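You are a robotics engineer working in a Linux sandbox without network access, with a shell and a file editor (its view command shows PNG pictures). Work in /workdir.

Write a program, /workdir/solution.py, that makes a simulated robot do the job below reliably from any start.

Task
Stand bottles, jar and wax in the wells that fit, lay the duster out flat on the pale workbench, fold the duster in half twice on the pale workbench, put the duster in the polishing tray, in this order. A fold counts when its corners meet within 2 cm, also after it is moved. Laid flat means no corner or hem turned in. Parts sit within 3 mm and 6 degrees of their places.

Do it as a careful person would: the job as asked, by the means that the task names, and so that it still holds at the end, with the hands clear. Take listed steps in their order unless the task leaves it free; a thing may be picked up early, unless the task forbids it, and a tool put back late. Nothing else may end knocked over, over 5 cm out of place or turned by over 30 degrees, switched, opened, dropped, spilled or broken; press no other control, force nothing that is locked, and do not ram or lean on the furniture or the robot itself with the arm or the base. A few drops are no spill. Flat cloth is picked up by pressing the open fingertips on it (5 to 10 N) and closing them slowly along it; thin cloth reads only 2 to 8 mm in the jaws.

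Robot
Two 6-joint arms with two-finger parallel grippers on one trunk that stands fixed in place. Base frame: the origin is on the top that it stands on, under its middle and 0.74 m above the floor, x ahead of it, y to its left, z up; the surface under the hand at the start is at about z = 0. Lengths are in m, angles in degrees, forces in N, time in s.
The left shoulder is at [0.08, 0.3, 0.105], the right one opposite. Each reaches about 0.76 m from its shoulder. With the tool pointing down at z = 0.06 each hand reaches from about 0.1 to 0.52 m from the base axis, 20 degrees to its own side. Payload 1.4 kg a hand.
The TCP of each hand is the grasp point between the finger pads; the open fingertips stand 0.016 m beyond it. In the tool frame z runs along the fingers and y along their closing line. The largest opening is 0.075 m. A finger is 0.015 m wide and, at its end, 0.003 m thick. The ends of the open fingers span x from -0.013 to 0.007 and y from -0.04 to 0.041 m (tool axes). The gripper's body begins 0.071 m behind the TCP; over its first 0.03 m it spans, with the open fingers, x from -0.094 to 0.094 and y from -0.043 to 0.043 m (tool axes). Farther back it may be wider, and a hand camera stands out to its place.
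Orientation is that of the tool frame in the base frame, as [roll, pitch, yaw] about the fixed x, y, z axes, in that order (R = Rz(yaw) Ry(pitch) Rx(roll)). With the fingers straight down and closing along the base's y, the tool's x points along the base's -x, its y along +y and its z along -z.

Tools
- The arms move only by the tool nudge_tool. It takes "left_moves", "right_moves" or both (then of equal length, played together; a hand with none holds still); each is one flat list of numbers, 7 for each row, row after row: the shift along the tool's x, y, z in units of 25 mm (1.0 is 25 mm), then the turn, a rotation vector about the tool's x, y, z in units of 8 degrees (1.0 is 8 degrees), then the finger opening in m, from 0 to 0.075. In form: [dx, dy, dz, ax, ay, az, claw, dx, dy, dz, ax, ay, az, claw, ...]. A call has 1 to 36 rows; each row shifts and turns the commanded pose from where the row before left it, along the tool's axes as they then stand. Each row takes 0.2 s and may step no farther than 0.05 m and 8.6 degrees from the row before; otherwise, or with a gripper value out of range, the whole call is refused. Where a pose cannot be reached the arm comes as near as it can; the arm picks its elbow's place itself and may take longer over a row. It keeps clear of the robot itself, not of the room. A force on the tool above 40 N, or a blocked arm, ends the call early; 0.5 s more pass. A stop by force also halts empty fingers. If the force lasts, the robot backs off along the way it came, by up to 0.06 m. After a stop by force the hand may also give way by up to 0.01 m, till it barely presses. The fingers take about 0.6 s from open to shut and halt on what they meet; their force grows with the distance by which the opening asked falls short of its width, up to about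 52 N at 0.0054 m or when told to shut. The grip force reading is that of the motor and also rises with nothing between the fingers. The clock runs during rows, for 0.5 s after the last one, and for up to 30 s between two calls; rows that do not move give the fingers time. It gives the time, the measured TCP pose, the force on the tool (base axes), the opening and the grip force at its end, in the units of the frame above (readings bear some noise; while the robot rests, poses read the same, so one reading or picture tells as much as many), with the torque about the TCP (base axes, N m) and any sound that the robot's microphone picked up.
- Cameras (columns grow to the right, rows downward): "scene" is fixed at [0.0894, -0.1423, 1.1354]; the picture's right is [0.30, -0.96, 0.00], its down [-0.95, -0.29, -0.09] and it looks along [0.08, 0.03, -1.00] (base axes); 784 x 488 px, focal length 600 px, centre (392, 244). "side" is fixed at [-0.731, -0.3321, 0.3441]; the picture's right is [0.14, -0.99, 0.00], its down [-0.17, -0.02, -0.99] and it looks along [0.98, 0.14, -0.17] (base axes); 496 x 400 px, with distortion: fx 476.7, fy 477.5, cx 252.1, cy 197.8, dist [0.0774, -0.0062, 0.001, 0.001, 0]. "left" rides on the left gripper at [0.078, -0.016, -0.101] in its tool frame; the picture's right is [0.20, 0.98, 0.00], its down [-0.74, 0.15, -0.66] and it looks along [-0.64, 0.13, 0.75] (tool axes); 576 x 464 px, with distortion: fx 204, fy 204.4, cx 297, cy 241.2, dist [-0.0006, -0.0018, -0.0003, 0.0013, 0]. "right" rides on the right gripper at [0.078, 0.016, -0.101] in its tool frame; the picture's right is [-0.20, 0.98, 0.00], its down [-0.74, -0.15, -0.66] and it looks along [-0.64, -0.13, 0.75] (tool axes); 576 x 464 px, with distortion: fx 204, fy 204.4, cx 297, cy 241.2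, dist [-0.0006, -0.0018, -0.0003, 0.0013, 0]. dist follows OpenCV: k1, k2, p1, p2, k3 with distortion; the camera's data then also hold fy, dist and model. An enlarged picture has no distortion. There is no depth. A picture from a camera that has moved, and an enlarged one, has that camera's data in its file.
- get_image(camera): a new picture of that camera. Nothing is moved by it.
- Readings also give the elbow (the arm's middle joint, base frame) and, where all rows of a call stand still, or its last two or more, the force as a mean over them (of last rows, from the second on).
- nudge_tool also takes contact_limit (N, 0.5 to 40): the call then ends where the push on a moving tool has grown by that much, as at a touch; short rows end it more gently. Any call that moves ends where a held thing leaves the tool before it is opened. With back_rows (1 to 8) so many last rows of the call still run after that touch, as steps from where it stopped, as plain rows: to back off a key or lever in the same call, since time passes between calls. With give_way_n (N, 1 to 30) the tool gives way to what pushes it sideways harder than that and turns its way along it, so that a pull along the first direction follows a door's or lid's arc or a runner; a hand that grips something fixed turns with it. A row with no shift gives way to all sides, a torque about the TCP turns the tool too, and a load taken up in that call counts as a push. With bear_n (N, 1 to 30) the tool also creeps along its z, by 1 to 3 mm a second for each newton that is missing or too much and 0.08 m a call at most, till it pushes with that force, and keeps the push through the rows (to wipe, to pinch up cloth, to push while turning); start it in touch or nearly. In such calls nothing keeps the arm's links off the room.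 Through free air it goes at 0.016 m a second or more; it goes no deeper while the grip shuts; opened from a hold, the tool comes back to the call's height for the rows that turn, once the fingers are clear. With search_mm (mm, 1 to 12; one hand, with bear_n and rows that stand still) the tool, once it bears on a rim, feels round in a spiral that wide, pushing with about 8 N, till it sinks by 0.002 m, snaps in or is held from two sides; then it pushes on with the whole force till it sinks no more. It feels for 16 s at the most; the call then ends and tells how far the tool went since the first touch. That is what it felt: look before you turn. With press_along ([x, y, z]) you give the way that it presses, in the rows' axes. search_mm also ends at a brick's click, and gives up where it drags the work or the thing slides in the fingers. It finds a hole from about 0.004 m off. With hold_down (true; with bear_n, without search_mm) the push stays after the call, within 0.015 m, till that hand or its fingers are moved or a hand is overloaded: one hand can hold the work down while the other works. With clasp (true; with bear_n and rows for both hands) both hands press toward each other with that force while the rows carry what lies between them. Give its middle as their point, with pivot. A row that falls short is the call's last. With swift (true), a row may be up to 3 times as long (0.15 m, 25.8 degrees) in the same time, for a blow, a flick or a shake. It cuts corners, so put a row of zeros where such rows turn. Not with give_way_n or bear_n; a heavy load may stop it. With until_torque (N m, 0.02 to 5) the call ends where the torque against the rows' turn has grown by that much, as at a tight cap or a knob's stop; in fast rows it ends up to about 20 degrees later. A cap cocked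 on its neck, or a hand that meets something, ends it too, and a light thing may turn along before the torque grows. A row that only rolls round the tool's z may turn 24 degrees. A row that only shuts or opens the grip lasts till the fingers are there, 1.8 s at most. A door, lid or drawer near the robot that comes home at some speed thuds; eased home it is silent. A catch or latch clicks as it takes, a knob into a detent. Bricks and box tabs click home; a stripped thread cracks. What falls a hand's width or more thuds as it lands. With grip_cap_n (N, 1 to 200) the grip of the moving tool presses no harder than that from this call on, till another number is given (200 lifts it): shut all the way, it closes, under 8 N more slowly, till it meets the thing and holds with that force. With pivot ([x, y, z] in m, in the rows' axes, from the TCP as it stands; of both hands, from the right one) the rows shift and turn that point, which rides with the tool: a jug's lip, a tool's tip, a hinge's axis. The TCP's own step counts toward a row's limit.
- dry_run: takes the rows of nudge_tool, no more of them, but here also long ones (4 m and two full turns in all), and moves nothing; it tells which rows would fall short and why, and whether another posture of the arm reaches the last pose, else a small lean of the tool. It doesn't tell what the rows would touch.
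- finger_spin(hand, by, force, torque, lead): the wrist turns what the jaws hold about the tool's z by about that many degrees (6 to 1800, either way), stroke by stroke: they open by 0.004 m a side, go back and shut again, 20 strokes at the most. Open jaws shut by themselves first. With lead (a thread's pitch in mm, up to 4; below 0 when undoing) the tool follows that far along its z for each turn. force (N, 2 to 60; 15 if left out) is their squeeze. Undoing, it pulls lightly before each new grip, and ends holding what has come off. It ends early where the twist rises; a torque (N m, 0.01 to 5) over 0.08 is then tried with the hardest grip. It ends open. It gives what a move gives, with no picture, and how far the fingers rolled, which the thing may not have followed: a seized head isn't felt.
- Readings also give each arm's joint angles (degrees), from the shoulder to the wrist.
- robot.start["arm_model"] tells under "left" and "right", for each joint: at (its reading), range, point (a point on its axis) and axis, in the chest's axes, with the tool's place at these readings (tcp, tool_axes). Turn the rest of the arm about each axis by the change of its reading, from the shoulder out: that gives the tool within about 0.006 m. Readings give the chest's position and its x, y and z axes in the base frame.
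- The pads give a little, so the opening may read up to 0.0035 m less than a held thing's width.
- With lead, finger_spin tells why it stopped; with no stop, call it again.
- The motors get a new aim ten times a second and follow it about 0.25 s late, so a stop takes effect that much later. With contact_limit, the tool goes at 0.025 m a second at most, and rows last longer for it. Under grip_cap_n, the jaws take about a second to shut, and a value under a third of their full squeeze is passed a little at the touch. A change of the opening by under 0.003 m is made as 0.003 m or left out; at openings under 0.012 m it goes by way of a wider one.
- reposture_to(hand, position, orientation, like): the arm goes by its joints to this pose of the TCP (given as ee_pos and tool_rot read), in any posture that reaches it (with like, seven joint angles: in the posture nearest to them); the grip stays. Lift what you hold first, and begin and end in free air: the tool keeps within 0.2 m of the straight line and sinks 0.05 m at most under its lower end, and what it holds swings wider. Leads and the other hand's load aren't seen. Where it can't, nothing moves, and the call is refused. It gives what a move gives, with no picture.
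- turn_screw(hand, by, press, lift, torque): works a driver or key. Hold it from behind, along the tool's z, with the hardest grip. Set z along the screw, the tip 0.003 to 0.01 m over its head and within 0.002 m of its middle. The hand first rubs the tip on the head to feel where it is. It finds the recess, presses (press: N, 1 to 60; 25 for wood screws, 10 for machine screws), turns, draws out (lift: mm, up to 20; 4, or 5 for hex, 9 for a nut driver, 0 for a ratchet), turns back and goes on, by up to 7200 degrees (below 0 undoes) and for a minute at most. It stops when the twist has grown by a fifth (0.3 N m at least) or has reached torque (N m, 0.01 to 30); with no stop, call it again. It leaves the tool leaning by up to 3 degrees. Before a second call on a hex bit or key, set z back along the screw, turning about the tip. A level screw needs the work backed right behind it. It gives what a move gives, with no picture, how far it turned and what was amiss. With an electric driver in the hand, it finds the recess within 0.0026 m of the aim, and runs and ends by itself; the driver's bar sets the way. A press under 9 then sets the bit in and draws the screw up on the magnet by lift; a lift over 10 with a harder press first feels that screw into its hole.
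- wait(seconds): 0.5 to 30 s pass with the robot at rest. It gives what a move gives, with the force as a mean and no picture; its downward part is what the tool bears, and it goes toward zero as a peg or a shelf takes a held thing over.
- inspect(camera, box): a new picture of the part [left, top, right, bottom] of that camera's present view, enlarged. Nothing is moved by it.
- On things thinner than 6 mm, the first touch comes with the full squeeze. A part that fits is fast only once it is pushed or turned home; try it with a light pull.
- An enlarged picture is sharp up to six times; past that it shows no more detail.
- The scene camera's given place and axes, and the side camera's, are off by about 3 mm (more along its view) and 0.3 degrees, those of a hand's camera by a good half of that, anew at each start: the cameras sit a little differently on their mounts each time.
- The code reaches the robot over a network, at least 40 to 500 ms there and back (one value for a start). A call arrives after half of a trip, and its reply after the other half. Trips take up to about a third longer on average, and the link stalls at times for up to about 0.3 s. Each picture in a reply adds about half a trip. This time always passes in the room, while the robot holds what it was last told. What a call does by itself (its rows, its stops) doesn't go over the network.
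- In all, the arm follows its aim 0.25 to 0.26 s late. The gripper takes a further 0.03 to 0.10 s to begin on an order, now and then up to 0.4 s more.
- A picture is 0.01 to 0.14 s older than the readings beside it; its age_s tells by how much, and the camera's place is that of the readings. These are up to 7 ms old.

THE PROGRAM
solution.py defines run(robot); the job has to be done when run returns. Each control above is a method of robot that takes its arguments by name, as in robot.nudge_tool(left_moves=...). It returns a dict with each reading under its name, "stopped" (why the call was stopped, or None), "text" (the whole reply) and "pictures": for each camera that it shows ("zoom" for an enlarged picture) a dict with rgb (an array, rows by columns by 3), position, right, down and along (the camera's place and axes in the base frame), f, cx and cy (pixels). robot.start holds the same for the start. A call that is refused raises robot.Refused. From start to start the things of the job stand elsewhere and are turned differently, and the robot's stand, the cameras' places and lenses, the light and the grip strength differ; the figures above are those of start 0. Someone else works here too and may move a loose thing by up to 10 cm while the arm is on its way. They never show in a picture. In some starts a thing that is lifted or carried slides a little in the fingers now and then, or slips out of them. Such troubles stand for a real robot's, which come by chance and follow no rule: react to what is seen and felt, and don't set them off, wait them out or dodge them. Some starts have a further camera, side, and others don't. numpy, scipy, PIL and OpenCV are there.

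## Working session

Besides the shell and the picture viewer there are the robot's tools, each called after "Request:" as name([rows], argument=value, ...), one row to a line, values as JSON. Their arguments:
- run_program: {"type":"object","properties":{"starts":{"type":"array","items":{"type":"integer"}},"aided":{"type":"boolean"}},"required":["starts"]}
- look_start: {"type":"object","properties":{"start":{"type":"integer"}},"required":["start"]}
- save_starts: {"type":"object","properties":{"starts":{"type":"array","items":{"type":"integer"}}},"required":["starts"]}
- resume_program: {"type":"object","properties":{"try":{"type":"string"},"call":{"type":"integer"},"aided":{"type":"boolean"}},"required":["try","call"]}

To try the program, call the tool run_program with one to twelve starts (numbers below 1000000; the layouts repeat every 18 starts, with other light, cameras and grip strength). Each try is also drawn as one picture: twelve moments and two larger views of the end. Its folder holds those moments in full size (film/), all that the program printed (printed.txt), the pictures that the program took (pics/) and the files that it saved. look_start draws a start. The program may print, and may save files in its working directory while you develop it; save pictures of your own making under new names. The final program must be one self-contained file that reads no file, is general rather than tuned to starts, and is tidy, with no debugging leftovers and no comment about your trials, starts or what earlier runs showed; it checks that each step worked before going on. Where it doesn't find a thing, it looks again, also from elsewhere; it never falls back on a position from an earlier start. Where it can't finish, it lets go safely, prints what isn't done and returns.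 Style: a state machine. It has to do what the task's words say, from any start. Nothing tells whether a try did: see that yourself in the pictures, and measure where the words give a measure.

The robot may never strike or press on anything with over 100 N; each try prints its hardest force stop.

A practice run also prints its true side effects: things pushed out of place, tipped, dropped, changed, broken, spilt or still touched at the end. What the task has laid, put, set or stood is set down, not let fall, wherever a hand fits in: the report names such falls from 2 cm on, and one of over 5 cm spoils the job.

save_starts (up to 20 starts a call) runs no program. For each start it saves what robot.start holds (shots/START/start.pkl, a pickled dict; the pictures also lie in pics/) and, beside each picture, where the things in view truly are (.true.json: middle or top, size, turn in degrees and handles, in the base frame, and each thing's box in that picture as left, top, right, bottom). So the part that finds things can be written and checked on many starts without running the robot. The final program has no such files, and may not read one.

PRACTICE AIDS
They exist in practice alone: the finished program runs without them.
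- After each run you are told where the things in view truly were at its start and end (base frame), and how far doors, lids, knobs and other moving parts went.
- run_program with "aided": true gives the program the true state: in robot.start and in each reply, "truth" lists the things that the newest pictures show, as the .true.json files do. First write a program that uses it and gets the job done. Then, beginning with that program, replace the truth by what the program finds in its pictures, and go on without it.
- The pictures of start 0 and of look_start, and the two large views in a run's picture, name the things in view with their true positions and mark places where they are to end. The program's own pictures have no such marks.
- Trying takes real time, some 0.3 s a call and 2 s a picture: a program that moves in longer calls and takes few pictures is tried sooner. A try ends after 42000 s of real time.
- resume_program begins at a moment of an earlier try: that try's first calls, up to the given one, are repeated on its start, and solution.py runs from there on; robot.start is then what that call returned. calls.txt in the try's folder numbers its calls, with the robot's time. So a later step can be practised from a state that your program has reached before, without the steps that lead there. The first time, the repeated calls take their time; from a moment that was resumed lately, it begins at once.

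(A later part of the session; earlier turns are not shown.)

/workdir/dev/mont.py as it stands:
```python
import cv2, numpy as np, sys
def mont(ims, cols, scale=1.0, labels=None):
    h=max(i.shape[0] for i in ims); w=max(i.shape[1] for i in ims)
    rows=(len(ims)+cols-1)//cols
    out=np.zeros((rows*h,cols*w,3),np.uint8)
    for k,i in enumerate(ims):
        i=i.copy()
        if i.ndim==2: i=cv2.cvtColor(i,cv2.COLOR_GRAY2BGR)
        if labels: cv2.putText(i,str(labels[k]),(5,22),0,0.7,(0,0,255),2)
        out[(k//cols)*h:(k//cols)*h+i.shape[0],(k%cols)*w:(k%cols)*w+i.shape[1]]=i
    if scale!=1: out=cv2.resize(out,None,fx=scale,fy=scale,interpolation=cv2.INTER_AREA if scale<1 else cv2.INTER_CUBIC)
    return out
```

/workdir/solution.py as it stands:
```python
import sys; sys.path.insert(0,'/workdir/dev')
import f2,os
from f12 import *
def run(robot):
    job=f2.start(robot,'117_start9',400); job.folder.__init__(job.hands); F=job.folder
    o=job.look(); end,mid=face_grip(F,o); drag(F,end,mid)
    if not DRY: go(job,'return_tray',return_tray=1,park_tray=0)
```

```bash
cd /workdir; ls runs/118_start9 | head -60; cat dev/mv.py
```

```text
calls.txt
ck0435.pkl
film
film.png
log.txt
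o0402.png
o0439.png
pics
printed.txt
solution.py
v0402_scenez.json
v0402_scenez.png
v0412_rightz.json
v0412_rightz.png
v0413_sidez.json
v0413_sidez.png
v0415_rightz.json
v0415_rightz.png
v0416_sidez.json
v0416_sidez.png
v0418_rightz.json
v0418_rightz.png
v0419_sidez.json
v0419_sidez.png
v0424_rightz.json
v0424_rightz.png
v0425_sidez.json
v0425_sidez.png
v0427_sidez.json
v0427_sidez.png
v0429_sidez.json
v0429_sidez.png
v0431_sidez.json
v0431_sidez.png
v0433_sidez.json
v0433_sidez.png
v0435_sidez.json
v0435_sidez.png
v0438_scenez.json
v0438_scenez.png
v0439_scenez.json
v0439_scenez.png
import sys,glob,os; sys.path.insert(0,'/workdir/dev')
from mont import *
run=sys.argv[1]; pat=sys.argv[2] if len(sys.argv)>2 else 'v*'; cols=int(sys.argv[3]) if len(sys.argv)>3 else 3; sc=float(sys.argv[4]) if len(sys.argv)>4 else 0.6
fs=[]
for r in sorted(glob.glob(f'/workdir/runs/{run}')):
  for p in pat.split(','): fs+=sorted(glob.glob(f'{r}/{p}.png')+glob.glob(f'{r}/{p}.jpg'))
a=int(sys.argv[5]) if len(sys.argv)>5 else 0; b=int(sys.argv[6]) if len(sys.argv)>6 else 40
print(len(fs)); fs=fs[a:b]
cv2.imwrite('/workdir/view/m.png',mont([cv2.imread(f) for f in fs],cols,sc,[(f.split('/')[3].split('start')[1]+':' if '*' in run else '')+os.path.basename(f)[:-4] for f in fs]))
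```

```bash
cd /workdir; python3 dev/mv.py 118_start9 'v*' 5 0.62
```

```text
16
```

View /workdir/view/m.png

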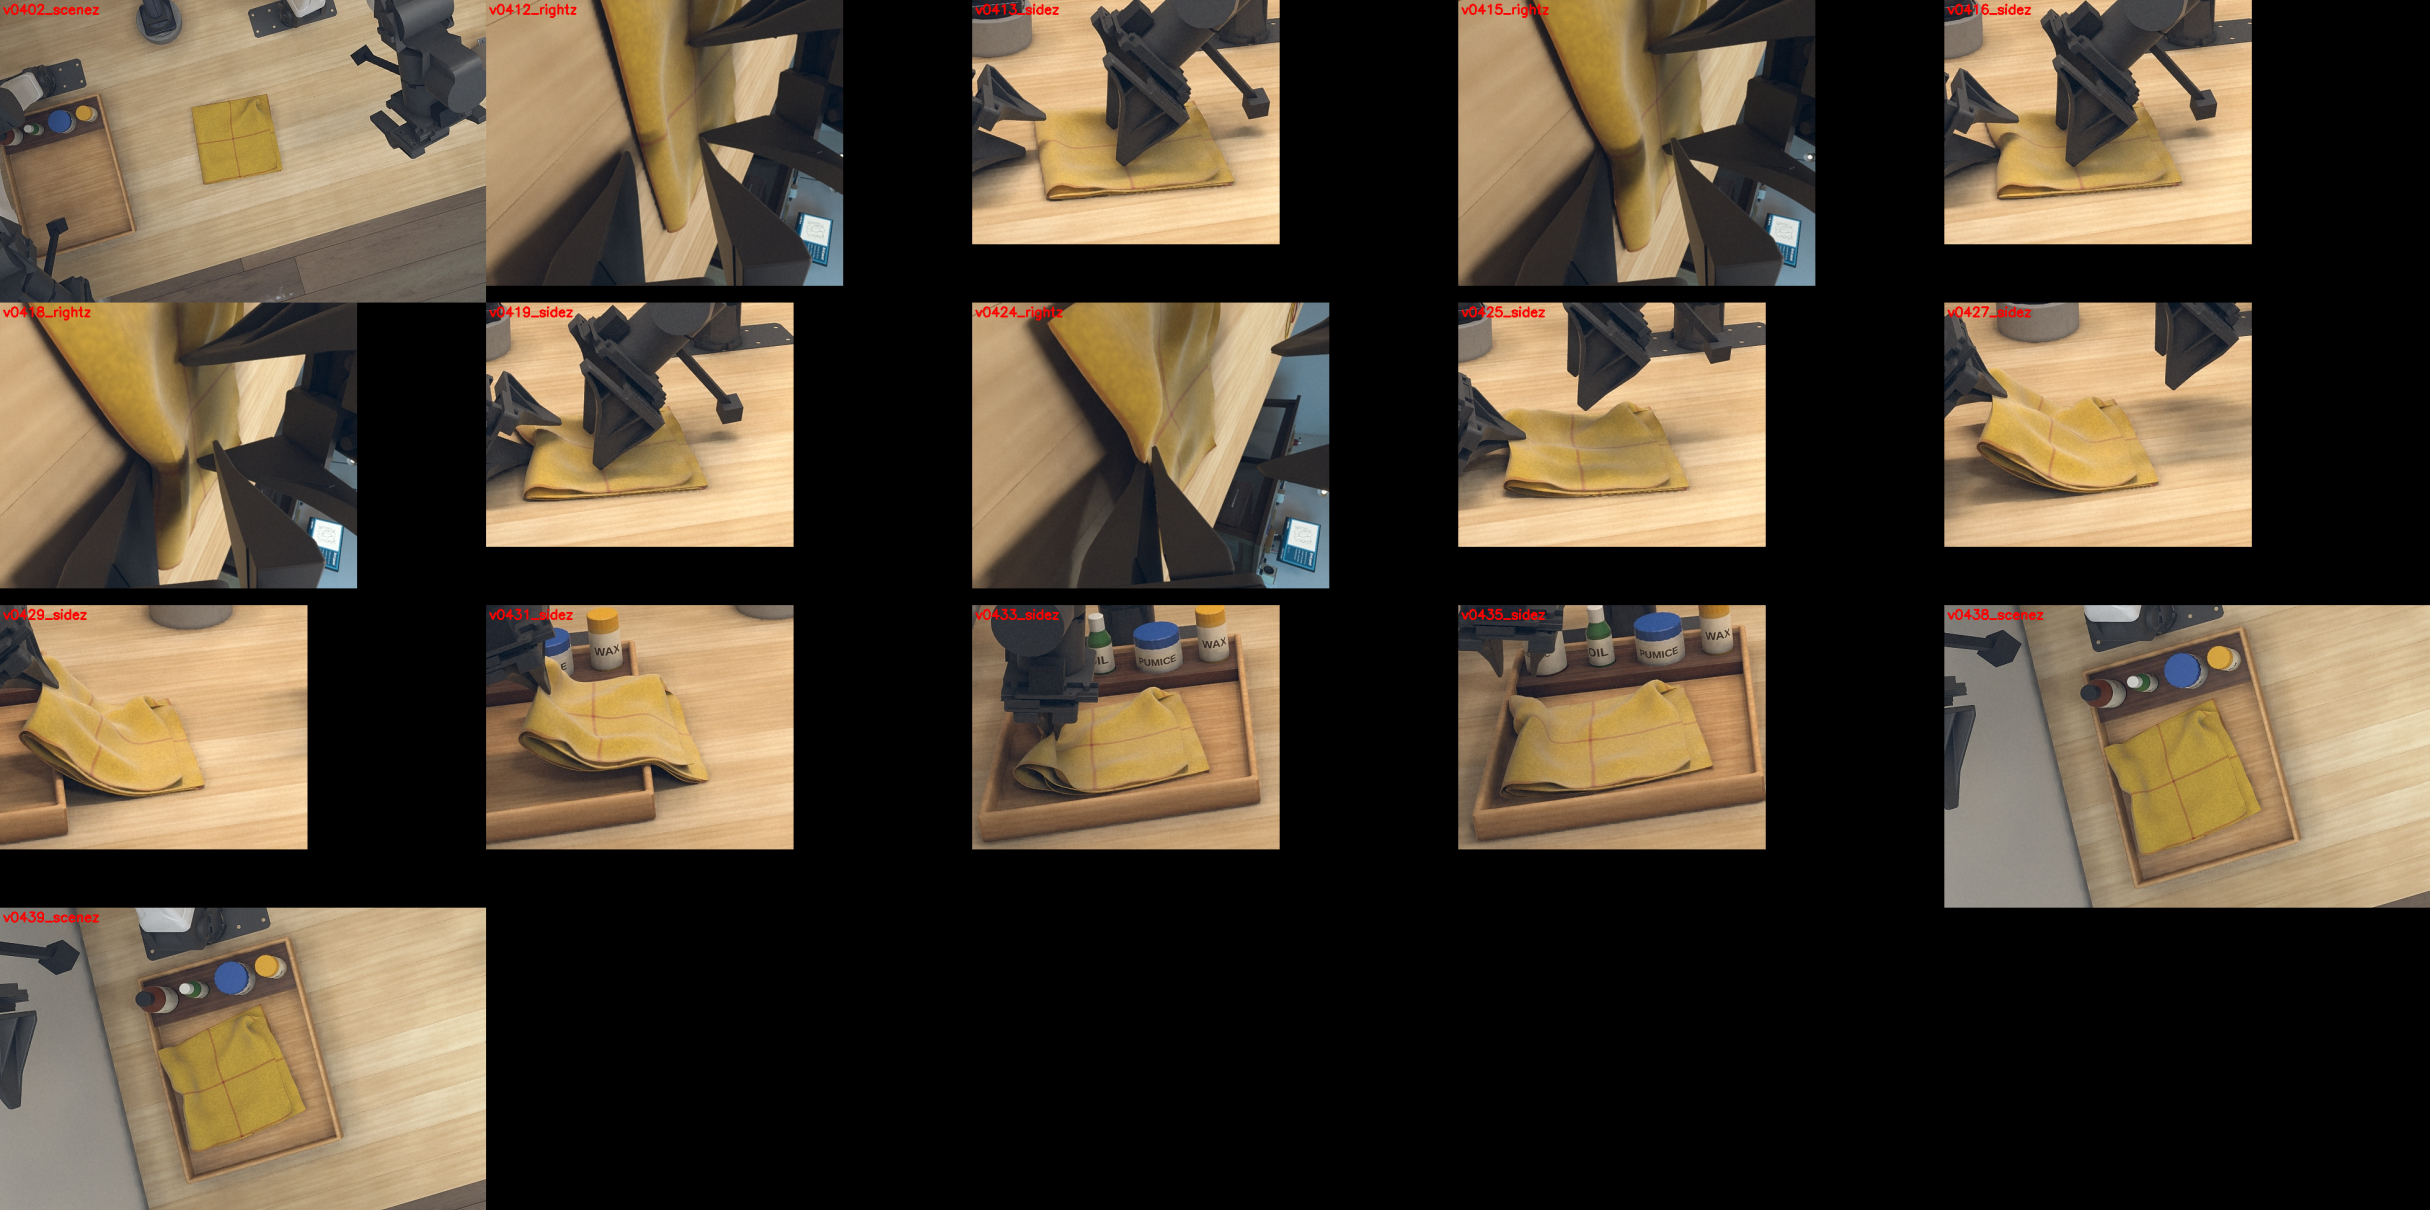

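```bash
cd /workdir; cat dev/ed.py; cat dev/dry.py; cat runs/117_start9/solution.py; cat dev/smoke.py | head -80
```

```text
import re
def sub(f,a,b,n=1):
    p='/workdir/parts/'+f; t=open(p).read(); assert t.count(a)>=1,(f,a); assert n==0 or t.count(a)==n,(f,a,t.count(a)); open(p,'w').write(t.replace(a,b))
def between(f,a,b,new):
    p='/workdir/parts/'+f; t=open(p).read(); i=t.index(a); j=t.index(b,i+1) if b else len(t); open(p,'w').write(t[:i]+new+t[j:])
"""run solution.py against the fake robot from a checkpoint"""
from rp import *
import f2,runpy
def start(robot,run,n):
    job,name,f=resume(run,n); G.side={'side':job.rig.scene}; G.rec.start['pictures']={'scene':job.rig.scene}; install(); return job
f2.start=start
if os.path.exists('/tmp/off/log.txt'): os.remove('/tmp/off/log.txt')
t=time.time(); runpy.run_path('/workdir/solution.py')['run'](None); print('%.0f s cpu, %d rows'%(time.time()-t,G.rec.r.rows))
import sys; sys.path.insert(0,'/workdir/dev')
import f2,os
from f7 import *
def run(robot):
    job=f2.start(robot,'085_start9',330); job.folder.__init__(job.hands); F=job.folder
    if DRY:
        G.rec.r.pic=carried(G.rec.r.pic,np.eye(3),vec(-0.005,0.153,0)); End.tunnel=lambda e,cam:(e.outer-0.05*e.along,e.outer,0.012); core.hand_picture=lambda rig,arm: G.rec.r.pic
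        Folder.lying_corner=lambda F,e,*a,o=job.look():(e,0,o)
        return F.fold_strip(job.look())
    go(job,'fold_again',fold_again=5,park_tray=0,spread_duster=0)
from w import *
from t12 import setup
from scipy.spatial.transform import Rotation as Ro
class Fake:
    Refused=RuntimeError
    def __init__(s,st):
        s.start=st; s.rep=dict(st); s.pic=st['pictures']['scene']; s.thick=0.0019; s.rows=0
        s.pose={n:(np.array(st[n+'_ee_pos']),Ro.from_euler('xyz',st[n+'_tool_rot'],degrees=True).as_matrix()) for n in('left','right')}
    def nudge_tool(s,**k):
        s.rep=dict(s.rep,stopped=None,text='',truth=None)
        for n in('left','right'):
            p,R=s.pose[n]
            for r in np.reshape(k.get(n+'_moves',[]),(-1,7)):
                lim=3 if k.get('swift') else 1; s.rows+=1
                assert np.linalg.norm(r[:3])*.025<=.05*lim and np.linalg.norm(r[3:6])*8<=8.6*lim and 0<=r[6]<=.075,r
                p=p+R@r[:3]*.025; R=R@rot(r[3:6]*8); s.rep[n+'_width']=max(r[6],s.thick)
            s.pose[n]=p,R; s.rep[n+'_ee_pos']=p; s.rep[n+'_tool_rot']=Ro.from_matrix(R).as_euler('xyz',degrees=True)
        return s.rep
    def wait(s,**k): return s.rep
    def get_image(s,camera,**k): return {'pictures':{camera:s.start['pictures'].get(camera,s.pic) if camera!='scene' else s.pic},'truth':s.pic.get('truth')}
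    def inspect(s,**k): return {'pictures':{'zoom':s.pic},'truth':s.pic.get('truth')}
def make(s,parked=True):
    os.makedirs('/tmp/off',exist_ok=True); os.chdir('/tmp/off')
    rig,tray,room,T=setup(s); fake=Fake(rig.robot.start); G.rec=QuietRec(fake,save=False); job=Job(G.rec); job.tray.put(vec(tray.middle,tray.yaw))
    job.tray.find_containers(rig.scene); job.room.survey(rig.scene); job.room.open_side=room.open_side
    for a in job.rig.arms: a.calibrated=True
    P=job.room.grid.places(); job.room.bare|=(abs(P[...,1])<0.55)&(P[...,0]<job.room.front); job.room.survey(rig.scene)
    if parked:
        for t in job.tray.containers: t.foot=job.tray.well(t)
        job.tray.put(vec(0.28,-0.295*room.open_side,tray.yaw+wrap(90-tray.yaw,180))); job.spreader=Spreader(job.hands)
    return job,fake
if __name__=='__main__':
    install()
    if 'e' in sys.argv[1]:
        job,fake=make(9,False); Container.fit_top=lambda t,c,l,top:(top[:2],1)
        for k in range(4):
            e=next_errand(job.room); fake.thick=2*e.thing.radius; e.run(); e.thing.foot=job.tray.well(e.thing)
    if 'f' in sys.argv[1]:
      for s in range(36):
        job,fake=make(s); t0=time.time(); room=job.room
        try:
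            o=search_duster(room); o=outline_in(room,fake.pic,o.rim.min(0)-.05,o.rim.max(0)+.05,level=0.015); job.spreader.toss(o)
            pts=patch((0.1,min(-0.17*room.open_side,0.3*room.open_side)),(0.55,max(-0.17*room.open_side,0.3*room.open_side))); room.clear_view(pts)
            cover=in_picture(fake.pic,project(fake.pic,patch((0.11,-0.17),(0.5,0.22),15))).mean()
            print(s,'ok %.1fs'%(time.time()-t0),[room.hidden(a,a.motor_joints(),pts).mean().round(2) for a in job.rig.arms],cover)
        except Setback as e: print(s,e)
    if 's' in sys.argv[1]:
        for f in [f for r in('029','037','038','039','040','041') for f in sorted(glob.glob(f'/workdir/runs/{r}_start9/v*scenez.png'))][::2]:
            job,fake=make(9); fake.pic=load(f); t0=time.time(); G.rec.note(fake.pic)
            for a in job.rig.arms: job.room.stand_aside(a,lambda q:-abs(q[0]))
            try: o=outline_in(job.room,fake.pic,(0.05,-0.2),(0.56,0.4)); job.spreader.step(o); print(f[14:],'%.2f'%o.share,'%.1fs'%(time.time()-t0))
            except Setback as e: print(f[14:],e)
```

```bash
cd /workdir; cat parts/40_room.py
```

```text
# ------------------------------------------------------------------- the room

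RAISED = [(-35, 75, 60), (-10, 70, 70), (-25, 105, 70), (-10, 35, 65), (20, 45, 70), (-25, 55, 65)]
BACK_LIMIT, FRONT_LIMIT, SIDE_LIMIT, CLUTTER_TOP, OVERHEAD = -0.17, 0.72, 0.43, 0.28, 0.9


def yellower_than_wood(rgb, bench):
    """How much yellower each cell is than the wood among the bench's cells: cloth is more so, grey things are less."""
    yellow, wood = tints(rgb, 0.7)[2], 0.3
    for window in (0.2, 0.1):
        wood = np.median(np.append(yellow[bench & (abs(yellow - wood) < window)], wood))
    return yellow - wood


def prism_gap(level_gap, z, top):
    return np.hypot(level_gap, np.maximum(z - top, 0))


def ball_gap(ours, theirs):
    return float((np.linalg.norm(ours[0][:, None] - theirs[0], axis=2) - ours[1][:, None] - theirs[1]).min())


class Room:
    """What the arms must keep clear of, and the ways round it."""

    def __init__(self, rig, tray):
        self.rig, self.tray = rig, tray
        self.grid = Grid([-0.25, -1.0], [0.8, 1.0], 0.005)
        self.bare, self.overseen = np.zeros((2, *self.grid.shape), bool)
        self.clutter_gap = np.ones(self.grid.shape)
        self.front, self.open_side = FRONT_LIMIT, 0

    def survey(self, cam):
        """Note what a picture shows of the bench: its bare parts, its front edge and the clutter at its sides."""
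        rgb, seen = self.grid.picture(cam)
        x, y = np.moveaxis(self.grid.places(), -1, 0)
        seen &= np.hypot(x - cam["position"][0], y - cam["position"][1]) < 2.2 * cam["position"][2]
        bench = seen & (self.bare if self.bare.any() else x < 0.45)
        if bench.sum() < 1000:
            return
        bare = ndimage.binary_opening(seen & (yellower_than_wood(rgb, bench) > -0.085), iterations=2)
        overhead = cam["position"][2] > OVERHEAD
        self.overseen |= seen & overhead
        self.bare |= bare & (overhead | ~self.overseen | (abs(y) > SIDE_LIMIT))
        shares = self.bare[:, abs(y[0]) < SIDE_LIMIT].mean(1)
        self.front = float(x[(x[:, 0] > 0.4) & (shares < 0.3) | (x[:, 0] > FRONT_LIMIT), 0][0]) - 0.012
        clutter = ~self.bare & (abs(y) > SIDE_LIMIT + 0.07) & (x < self.front - 0.03)
        self.clutter_gap = ndimage.distance_transform_edt(~ndimage.binary_opening(clutter)) * self.grid.cell

    def clearance(self, arm, q, width=OPEN, touching=False, spare=None, others=True):
        """Least gap between an arm and its surroundings; touching fingers may be at bench or tray."""
        centres, radii = arm.spheres(q, width)
        x, y, z = centres.T
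        low = np.minimum(z, prism_gap(self.tray.gap(centres), z, RIM_TOP))
        low[:4] += touching
        gaps = [low, x - BACK_LIMIT, FRONT_LIMIT - x, np.hypot(x, y) - 0.045,
                prism_gap(self.grid.read(self.clutter_gap, centres), z, CLUTTER_TOP)]
        gaps += [SIDE_LIMIT - side * y for side in (1, -1) if side != self.open_side]
        gaps += [prism_gap(np.maximum(np.hypot(x - t.foot[0], y - t.foot[1]) - t.radius, 0), z, t.foot[2] + t.height)
                 for t in self.tray.containers if t.foot is not None and t is not spare]
        for other in self.rig.arms:
            mount = prism_gap(np.maximum(np.hypot(x - other.axis[0], y - other.axis[1]) - 0.05, 0), z, 0.14)
            plate = np.linalg.norm(np.maximum(abs(centres[:, :2] - other.axis[:2]) - [0.04, 0.1], 0), axis=1)
            gaps += [np.minimum(mount, prism_gap(plate, z, 0.02)) + (np.arange(len(z)) > 19)]
            if others and other is not arm:
                theirs, sizes = other.resting_spheres()
                gaps.append((np.linalg.norm(centres[:, None] - theirs, axis=2) - sizes).min(1) - 0.02)
        wrist_ahead = (chain(arm.axis, q)[2][3] - arm.axis)[:2] @ toward(q[0])
        return float(min((np.min(gaps, 0) - radii).min(), wrist_ahead - 0.005))

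    def route(self, arm, goal, margin):
        """A joint path to the goal that keeps its distance, by way of raised postures if need be."""
        if not arm.fell_short:
            arm.aim = arm.motor_pose()
        start = arm.motor_joints(arm.aim)
        margin = min(margin, *(self.clearance(arm, q, arm.width) - 0.004 for q in (start, goal)))
        leaving, arriving = ([vec(q[0], *posture, 0, q[5]) for posture in RAISED] for q in (start, goal))
        ahead = [vec(bearing, *posture, 0, 0) for bearing in (-20 * arm.side, 0) for posture in RAISED]
        ways = [[]] + [[q] for q in leaving + arriving + ahead] + [[a, b] for a in leaving for b in arriving]
        ways += [[a, b, c] for a, c in zip(leaving, arriving) for b in ahead]
        ways += [[arm.joints_for(*arm.raised(0.06)), *way] for way in ways[:25]]
        legs = {}

        def leg(a, b):
            key = a.tobytes() + b.tobytes()
            if key not in legs:
                path = arm.sweep(a, b)
                legs[key] = path if all(self.clearance(arm, q, arm.width) >= margin for q in path) else None
            return legs[key]

        for stops in sorted(([start, *way, goal] for way in ways), key=lambda s: abs(np.diff(s, axis=0))[:, :5].sum()):
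            if all(leg(a, b) for a, b in zip(stops, stops[1:])):
                return [q for a, b in zip(stops, stops[1:]) for q in leg(a, b)]
        return None

    def travel(self, arm, goal, width=None):
        self.make_way(arm, [goal])
        path = self.route(arm, goal, 0.02 if arm.calibrated else 0.04)
        if path is None:
            raise Setback(f"no free way for the {arm.name} arm")
        if arm.play(path, width):
            raise Setback(f"the {arm.name} arm met something on its way")

    def make_way(self, arm, path, gap=0.05):
        """Send the other arm off if it stands near a path of this one."""
        other = self.rig.other(arm)
        taken = [np.concatenate(part) for part in zip(*(arm.spheres(q, OPEN) for q in path))]
        if ball_gap(taken, other.resting_spheres()) < gap and not other.holding:
            self.stand_aside(other, lambda q: max(gap + 0.03 - ball_gap(taken, other.spheres(q, OPEN)), 0))

    def hidden(self, arm, q, points):
        """Which points the arm hides from the scene camera."""
        centres, radii = arm.spheres(q, arm.width)
        eye = self.rig.scene["position"]
        rays = (points - eye) / np.linalg.norm(points - eye, axis=1, keepdims=True)
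        return (np.linalg.norm(np.cross(rays[:, None], centres - eye), axis=2) < radii + 0.02).any(1)

    def clear_view(self, points):
        """Take the arms out of the scene camera's view of the points; one that is hemmed in waits for the other."""
        waiting = sorted(self.rig.arms, key=lambda arm: arm.tip()[2])
        for arm in waiting:
            if self.hidden(arm, arm.motor_joints(arm.aim), points).any() or arm.tip()[2] < 0.15:
                if not self.stand_aside(arm, lambda q: self.hidden(arm, q, points).mean()) and len(waiting) == 2:
                    self.make_way(arm, [arm.motor_joints()], 0.1)
                    waiting.append(arm)

    def stand_aside(self, arm, cost):
        """Raise an arm to the posture of least cost that it can get to; tells whether there was one."""
        now = arm.motor_joints(arm.aim)
        spots = [vec(arm.side * bearing, *posture, 0, 0) for bearing in range(-50, 111, 10) for posture in RAISED]
        spots = [q for q in spots if self.clearance(arm, q) > 0.03 and arm.side * arm.true_pose(q)[0][1] > 0.12]
        for q in sorted(spots, key=lambda q: cost(q) + abs(q - now).sum() / 20000)[:15]:
            path = self.route(arm, q, 0.02 if arm.calibrated else 0.04)
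            if abs(q - now).max() < 1 or (path and not arm.play(path)):
                return True
        return False

    def arm_mask(self, cam):
        """Where the arms show in a picture of the scene camera."""
        mask = np.zeros(cam["rgb"].shape[:2], np.uint8)
        for arm in self.rig.arms:
            centres, radii = arm.resting_spheres()
            sizes = cam["f"] * (radii + 0.012) / ((centres - cam["position"]) @ cam["along"])
            for pixel, size in zip(project(cam, centres), sizes):
                cv2.circle(mask, tuple(int(v) for v in pixel), int(size), 1, -1)
        return mask


# ---------------------------------------------------------------- calibration

def hand_camera_at(arm, q):
    """The hand camera as it would stand at joint angles q."""
    p, R = arm.true_pose(q)
    return carried(arm.camera, R, p)


def hand_picture(rig, arm):
    arm.hold()
    return arm.true_camera(rig.picture(arm.name), arm.motor_joints())


def hand_close_up(rig, arm, points):
    """An enlarged picture of the points by a hand's camera."""
    arm.hold()
    q = arm.motor_joints()
    return arm.true_camera(rig.close_up(arm.name, hand_camera_at(arm, q), points, 12), q)


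def in_hand_view(cam, points):
    """Which points show in a hand picture beside and above the fingers."""
    pixels = project(cam, points)
    size = np.array(cam["rgb"].shape[1::-1])
    u, v = (pixels / size).T
    return in_picture(cam, pixels, 10) & ((v < 0.46) | ((abs(u - 0.5) > 0.27) & (v < 0.62)))


def look_at(room, arm, points):
    """A picture of the points by a hand camera, from where it sees most of them and steeply."""
    random, views = np.random.default_rng(0), []
    for q in random.uniform([-110, -40, 30, 0, -70, -100], [110, 50, 120, 78, 70, 100], (3000, 6)):
        cam = hand_camera_at(arm, q)
        steepness = unit(cam["position"] - points.mean(0))[2]
        views.append((in_hand_view(cam, points).mean() + 0.5 * steepness, q))
    for _, q in sorted(views, key=lambda view: -view[0]):
        if arm.true_pose(q)[0][2] > 0.15 and room.clearance(arm, q, others=False) > 0.04:
            room.make_way(arm, [q])
            if room.route(arm, q, 0.02):
                room.travel(arm, q, OPEN)
                cam = hand_picture(room.rig, arm)
                room.survey(cam)
                return cam
    raise Setback(f"the {arm.name} hand has nowhere to look from")


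def tray_views(room, arm, count):
    """Postures, as unlike each other as can be, from which the hand camera sees the tray well."""
    tray, random = room.tray, np.random.default_rng(0)
    wells = np.array([tray.well(thing) for thing in tray.containers])
    views = []
    for _ in range(6000):
        p = vec(random.uniform(0.1, 0.55), arm.side * random.uniform(-0.12, 0.38), random.uniform(0.11, 0.22))
        bearing = arm.bearing(p)
        R = leaning(bearing + random.uniform(-110, 110), random.uniform(0, 40), bearing + random.uniform(-50, 50))
        q = arm.joints_for(p, R)
        if slack(q) < 4:
            continue
        cam = hand_camera_at(arm, q)
        if (in_hand_view(cam, wells).sum() >= 3 and in_hand_view(cam, tray.outline()).sum() >= 2
                and dist(cam["position"], vec(tray.middle, 0)) < 0.42 and room.clearance(arm, q, others=False) > 0.045):
            views.append((dist(cam["position"], wells.mean(0)), q))
    views = [q for _, q in sorted(views, key=lambda v: v[0])[:max(len(views) // 2, 3 * count)]]
    chosen = views[:1]
    while len(chosen) < min(count, len(views)):
        chosen.append(max(views, key=lambda q: min(dist(q, other) for other in chosen)))
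    order = chosen[:1]
    while len(order) < len(chosen):
        order.append(min((q for q in chosen if not any(q is o for o in order)), key=lambda q: dist(q, order[-1])))
    return order


def sight_tray(room, arm):
    """Locate the hand camera by the tray, and learn from that."""
    cam, q = room.rig.picture(arm.name), arm.motor_joints()
    unsure = len(arm.sightings) < 3
    spread = vec([12] * 3, [3] * 3) if unsure else vec([5] * 3, [1.2] * 3)
    seen, covariance, agreement = room.tray.locate_camera(arm.true_camera(cam, q), arm.pose()[0] + 0.1 * UP,
                                                          spread, unsure)
    if agreement > 0.5:
        arm.learn(cam, q, seen, covariance)
        room.survey(seen)


def calibrate(room, arm):
    """Show the tray to the hand camera from several postures and fit the arm's errors."""
    arm.sightings, arm.errors = [], 0 * arm.errors
    for q in tray_views(room, arm, 9):
        room.make_way(arm, [q])
        if room.route(arm, q, 0.04):
            room.travel(arm, q, OPEN)
            arm.hold()
            sight_tray(room, arm)
    misfit = abs(arm.misfit(arm.errors))[len(arm.errors):]
    if len(arm.sightings) < 5 or np.median(misfit) > 1.5:
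        raise Setback(f"the {arm.name} arm could not be calibrated")
    arm.calibrated = True
```

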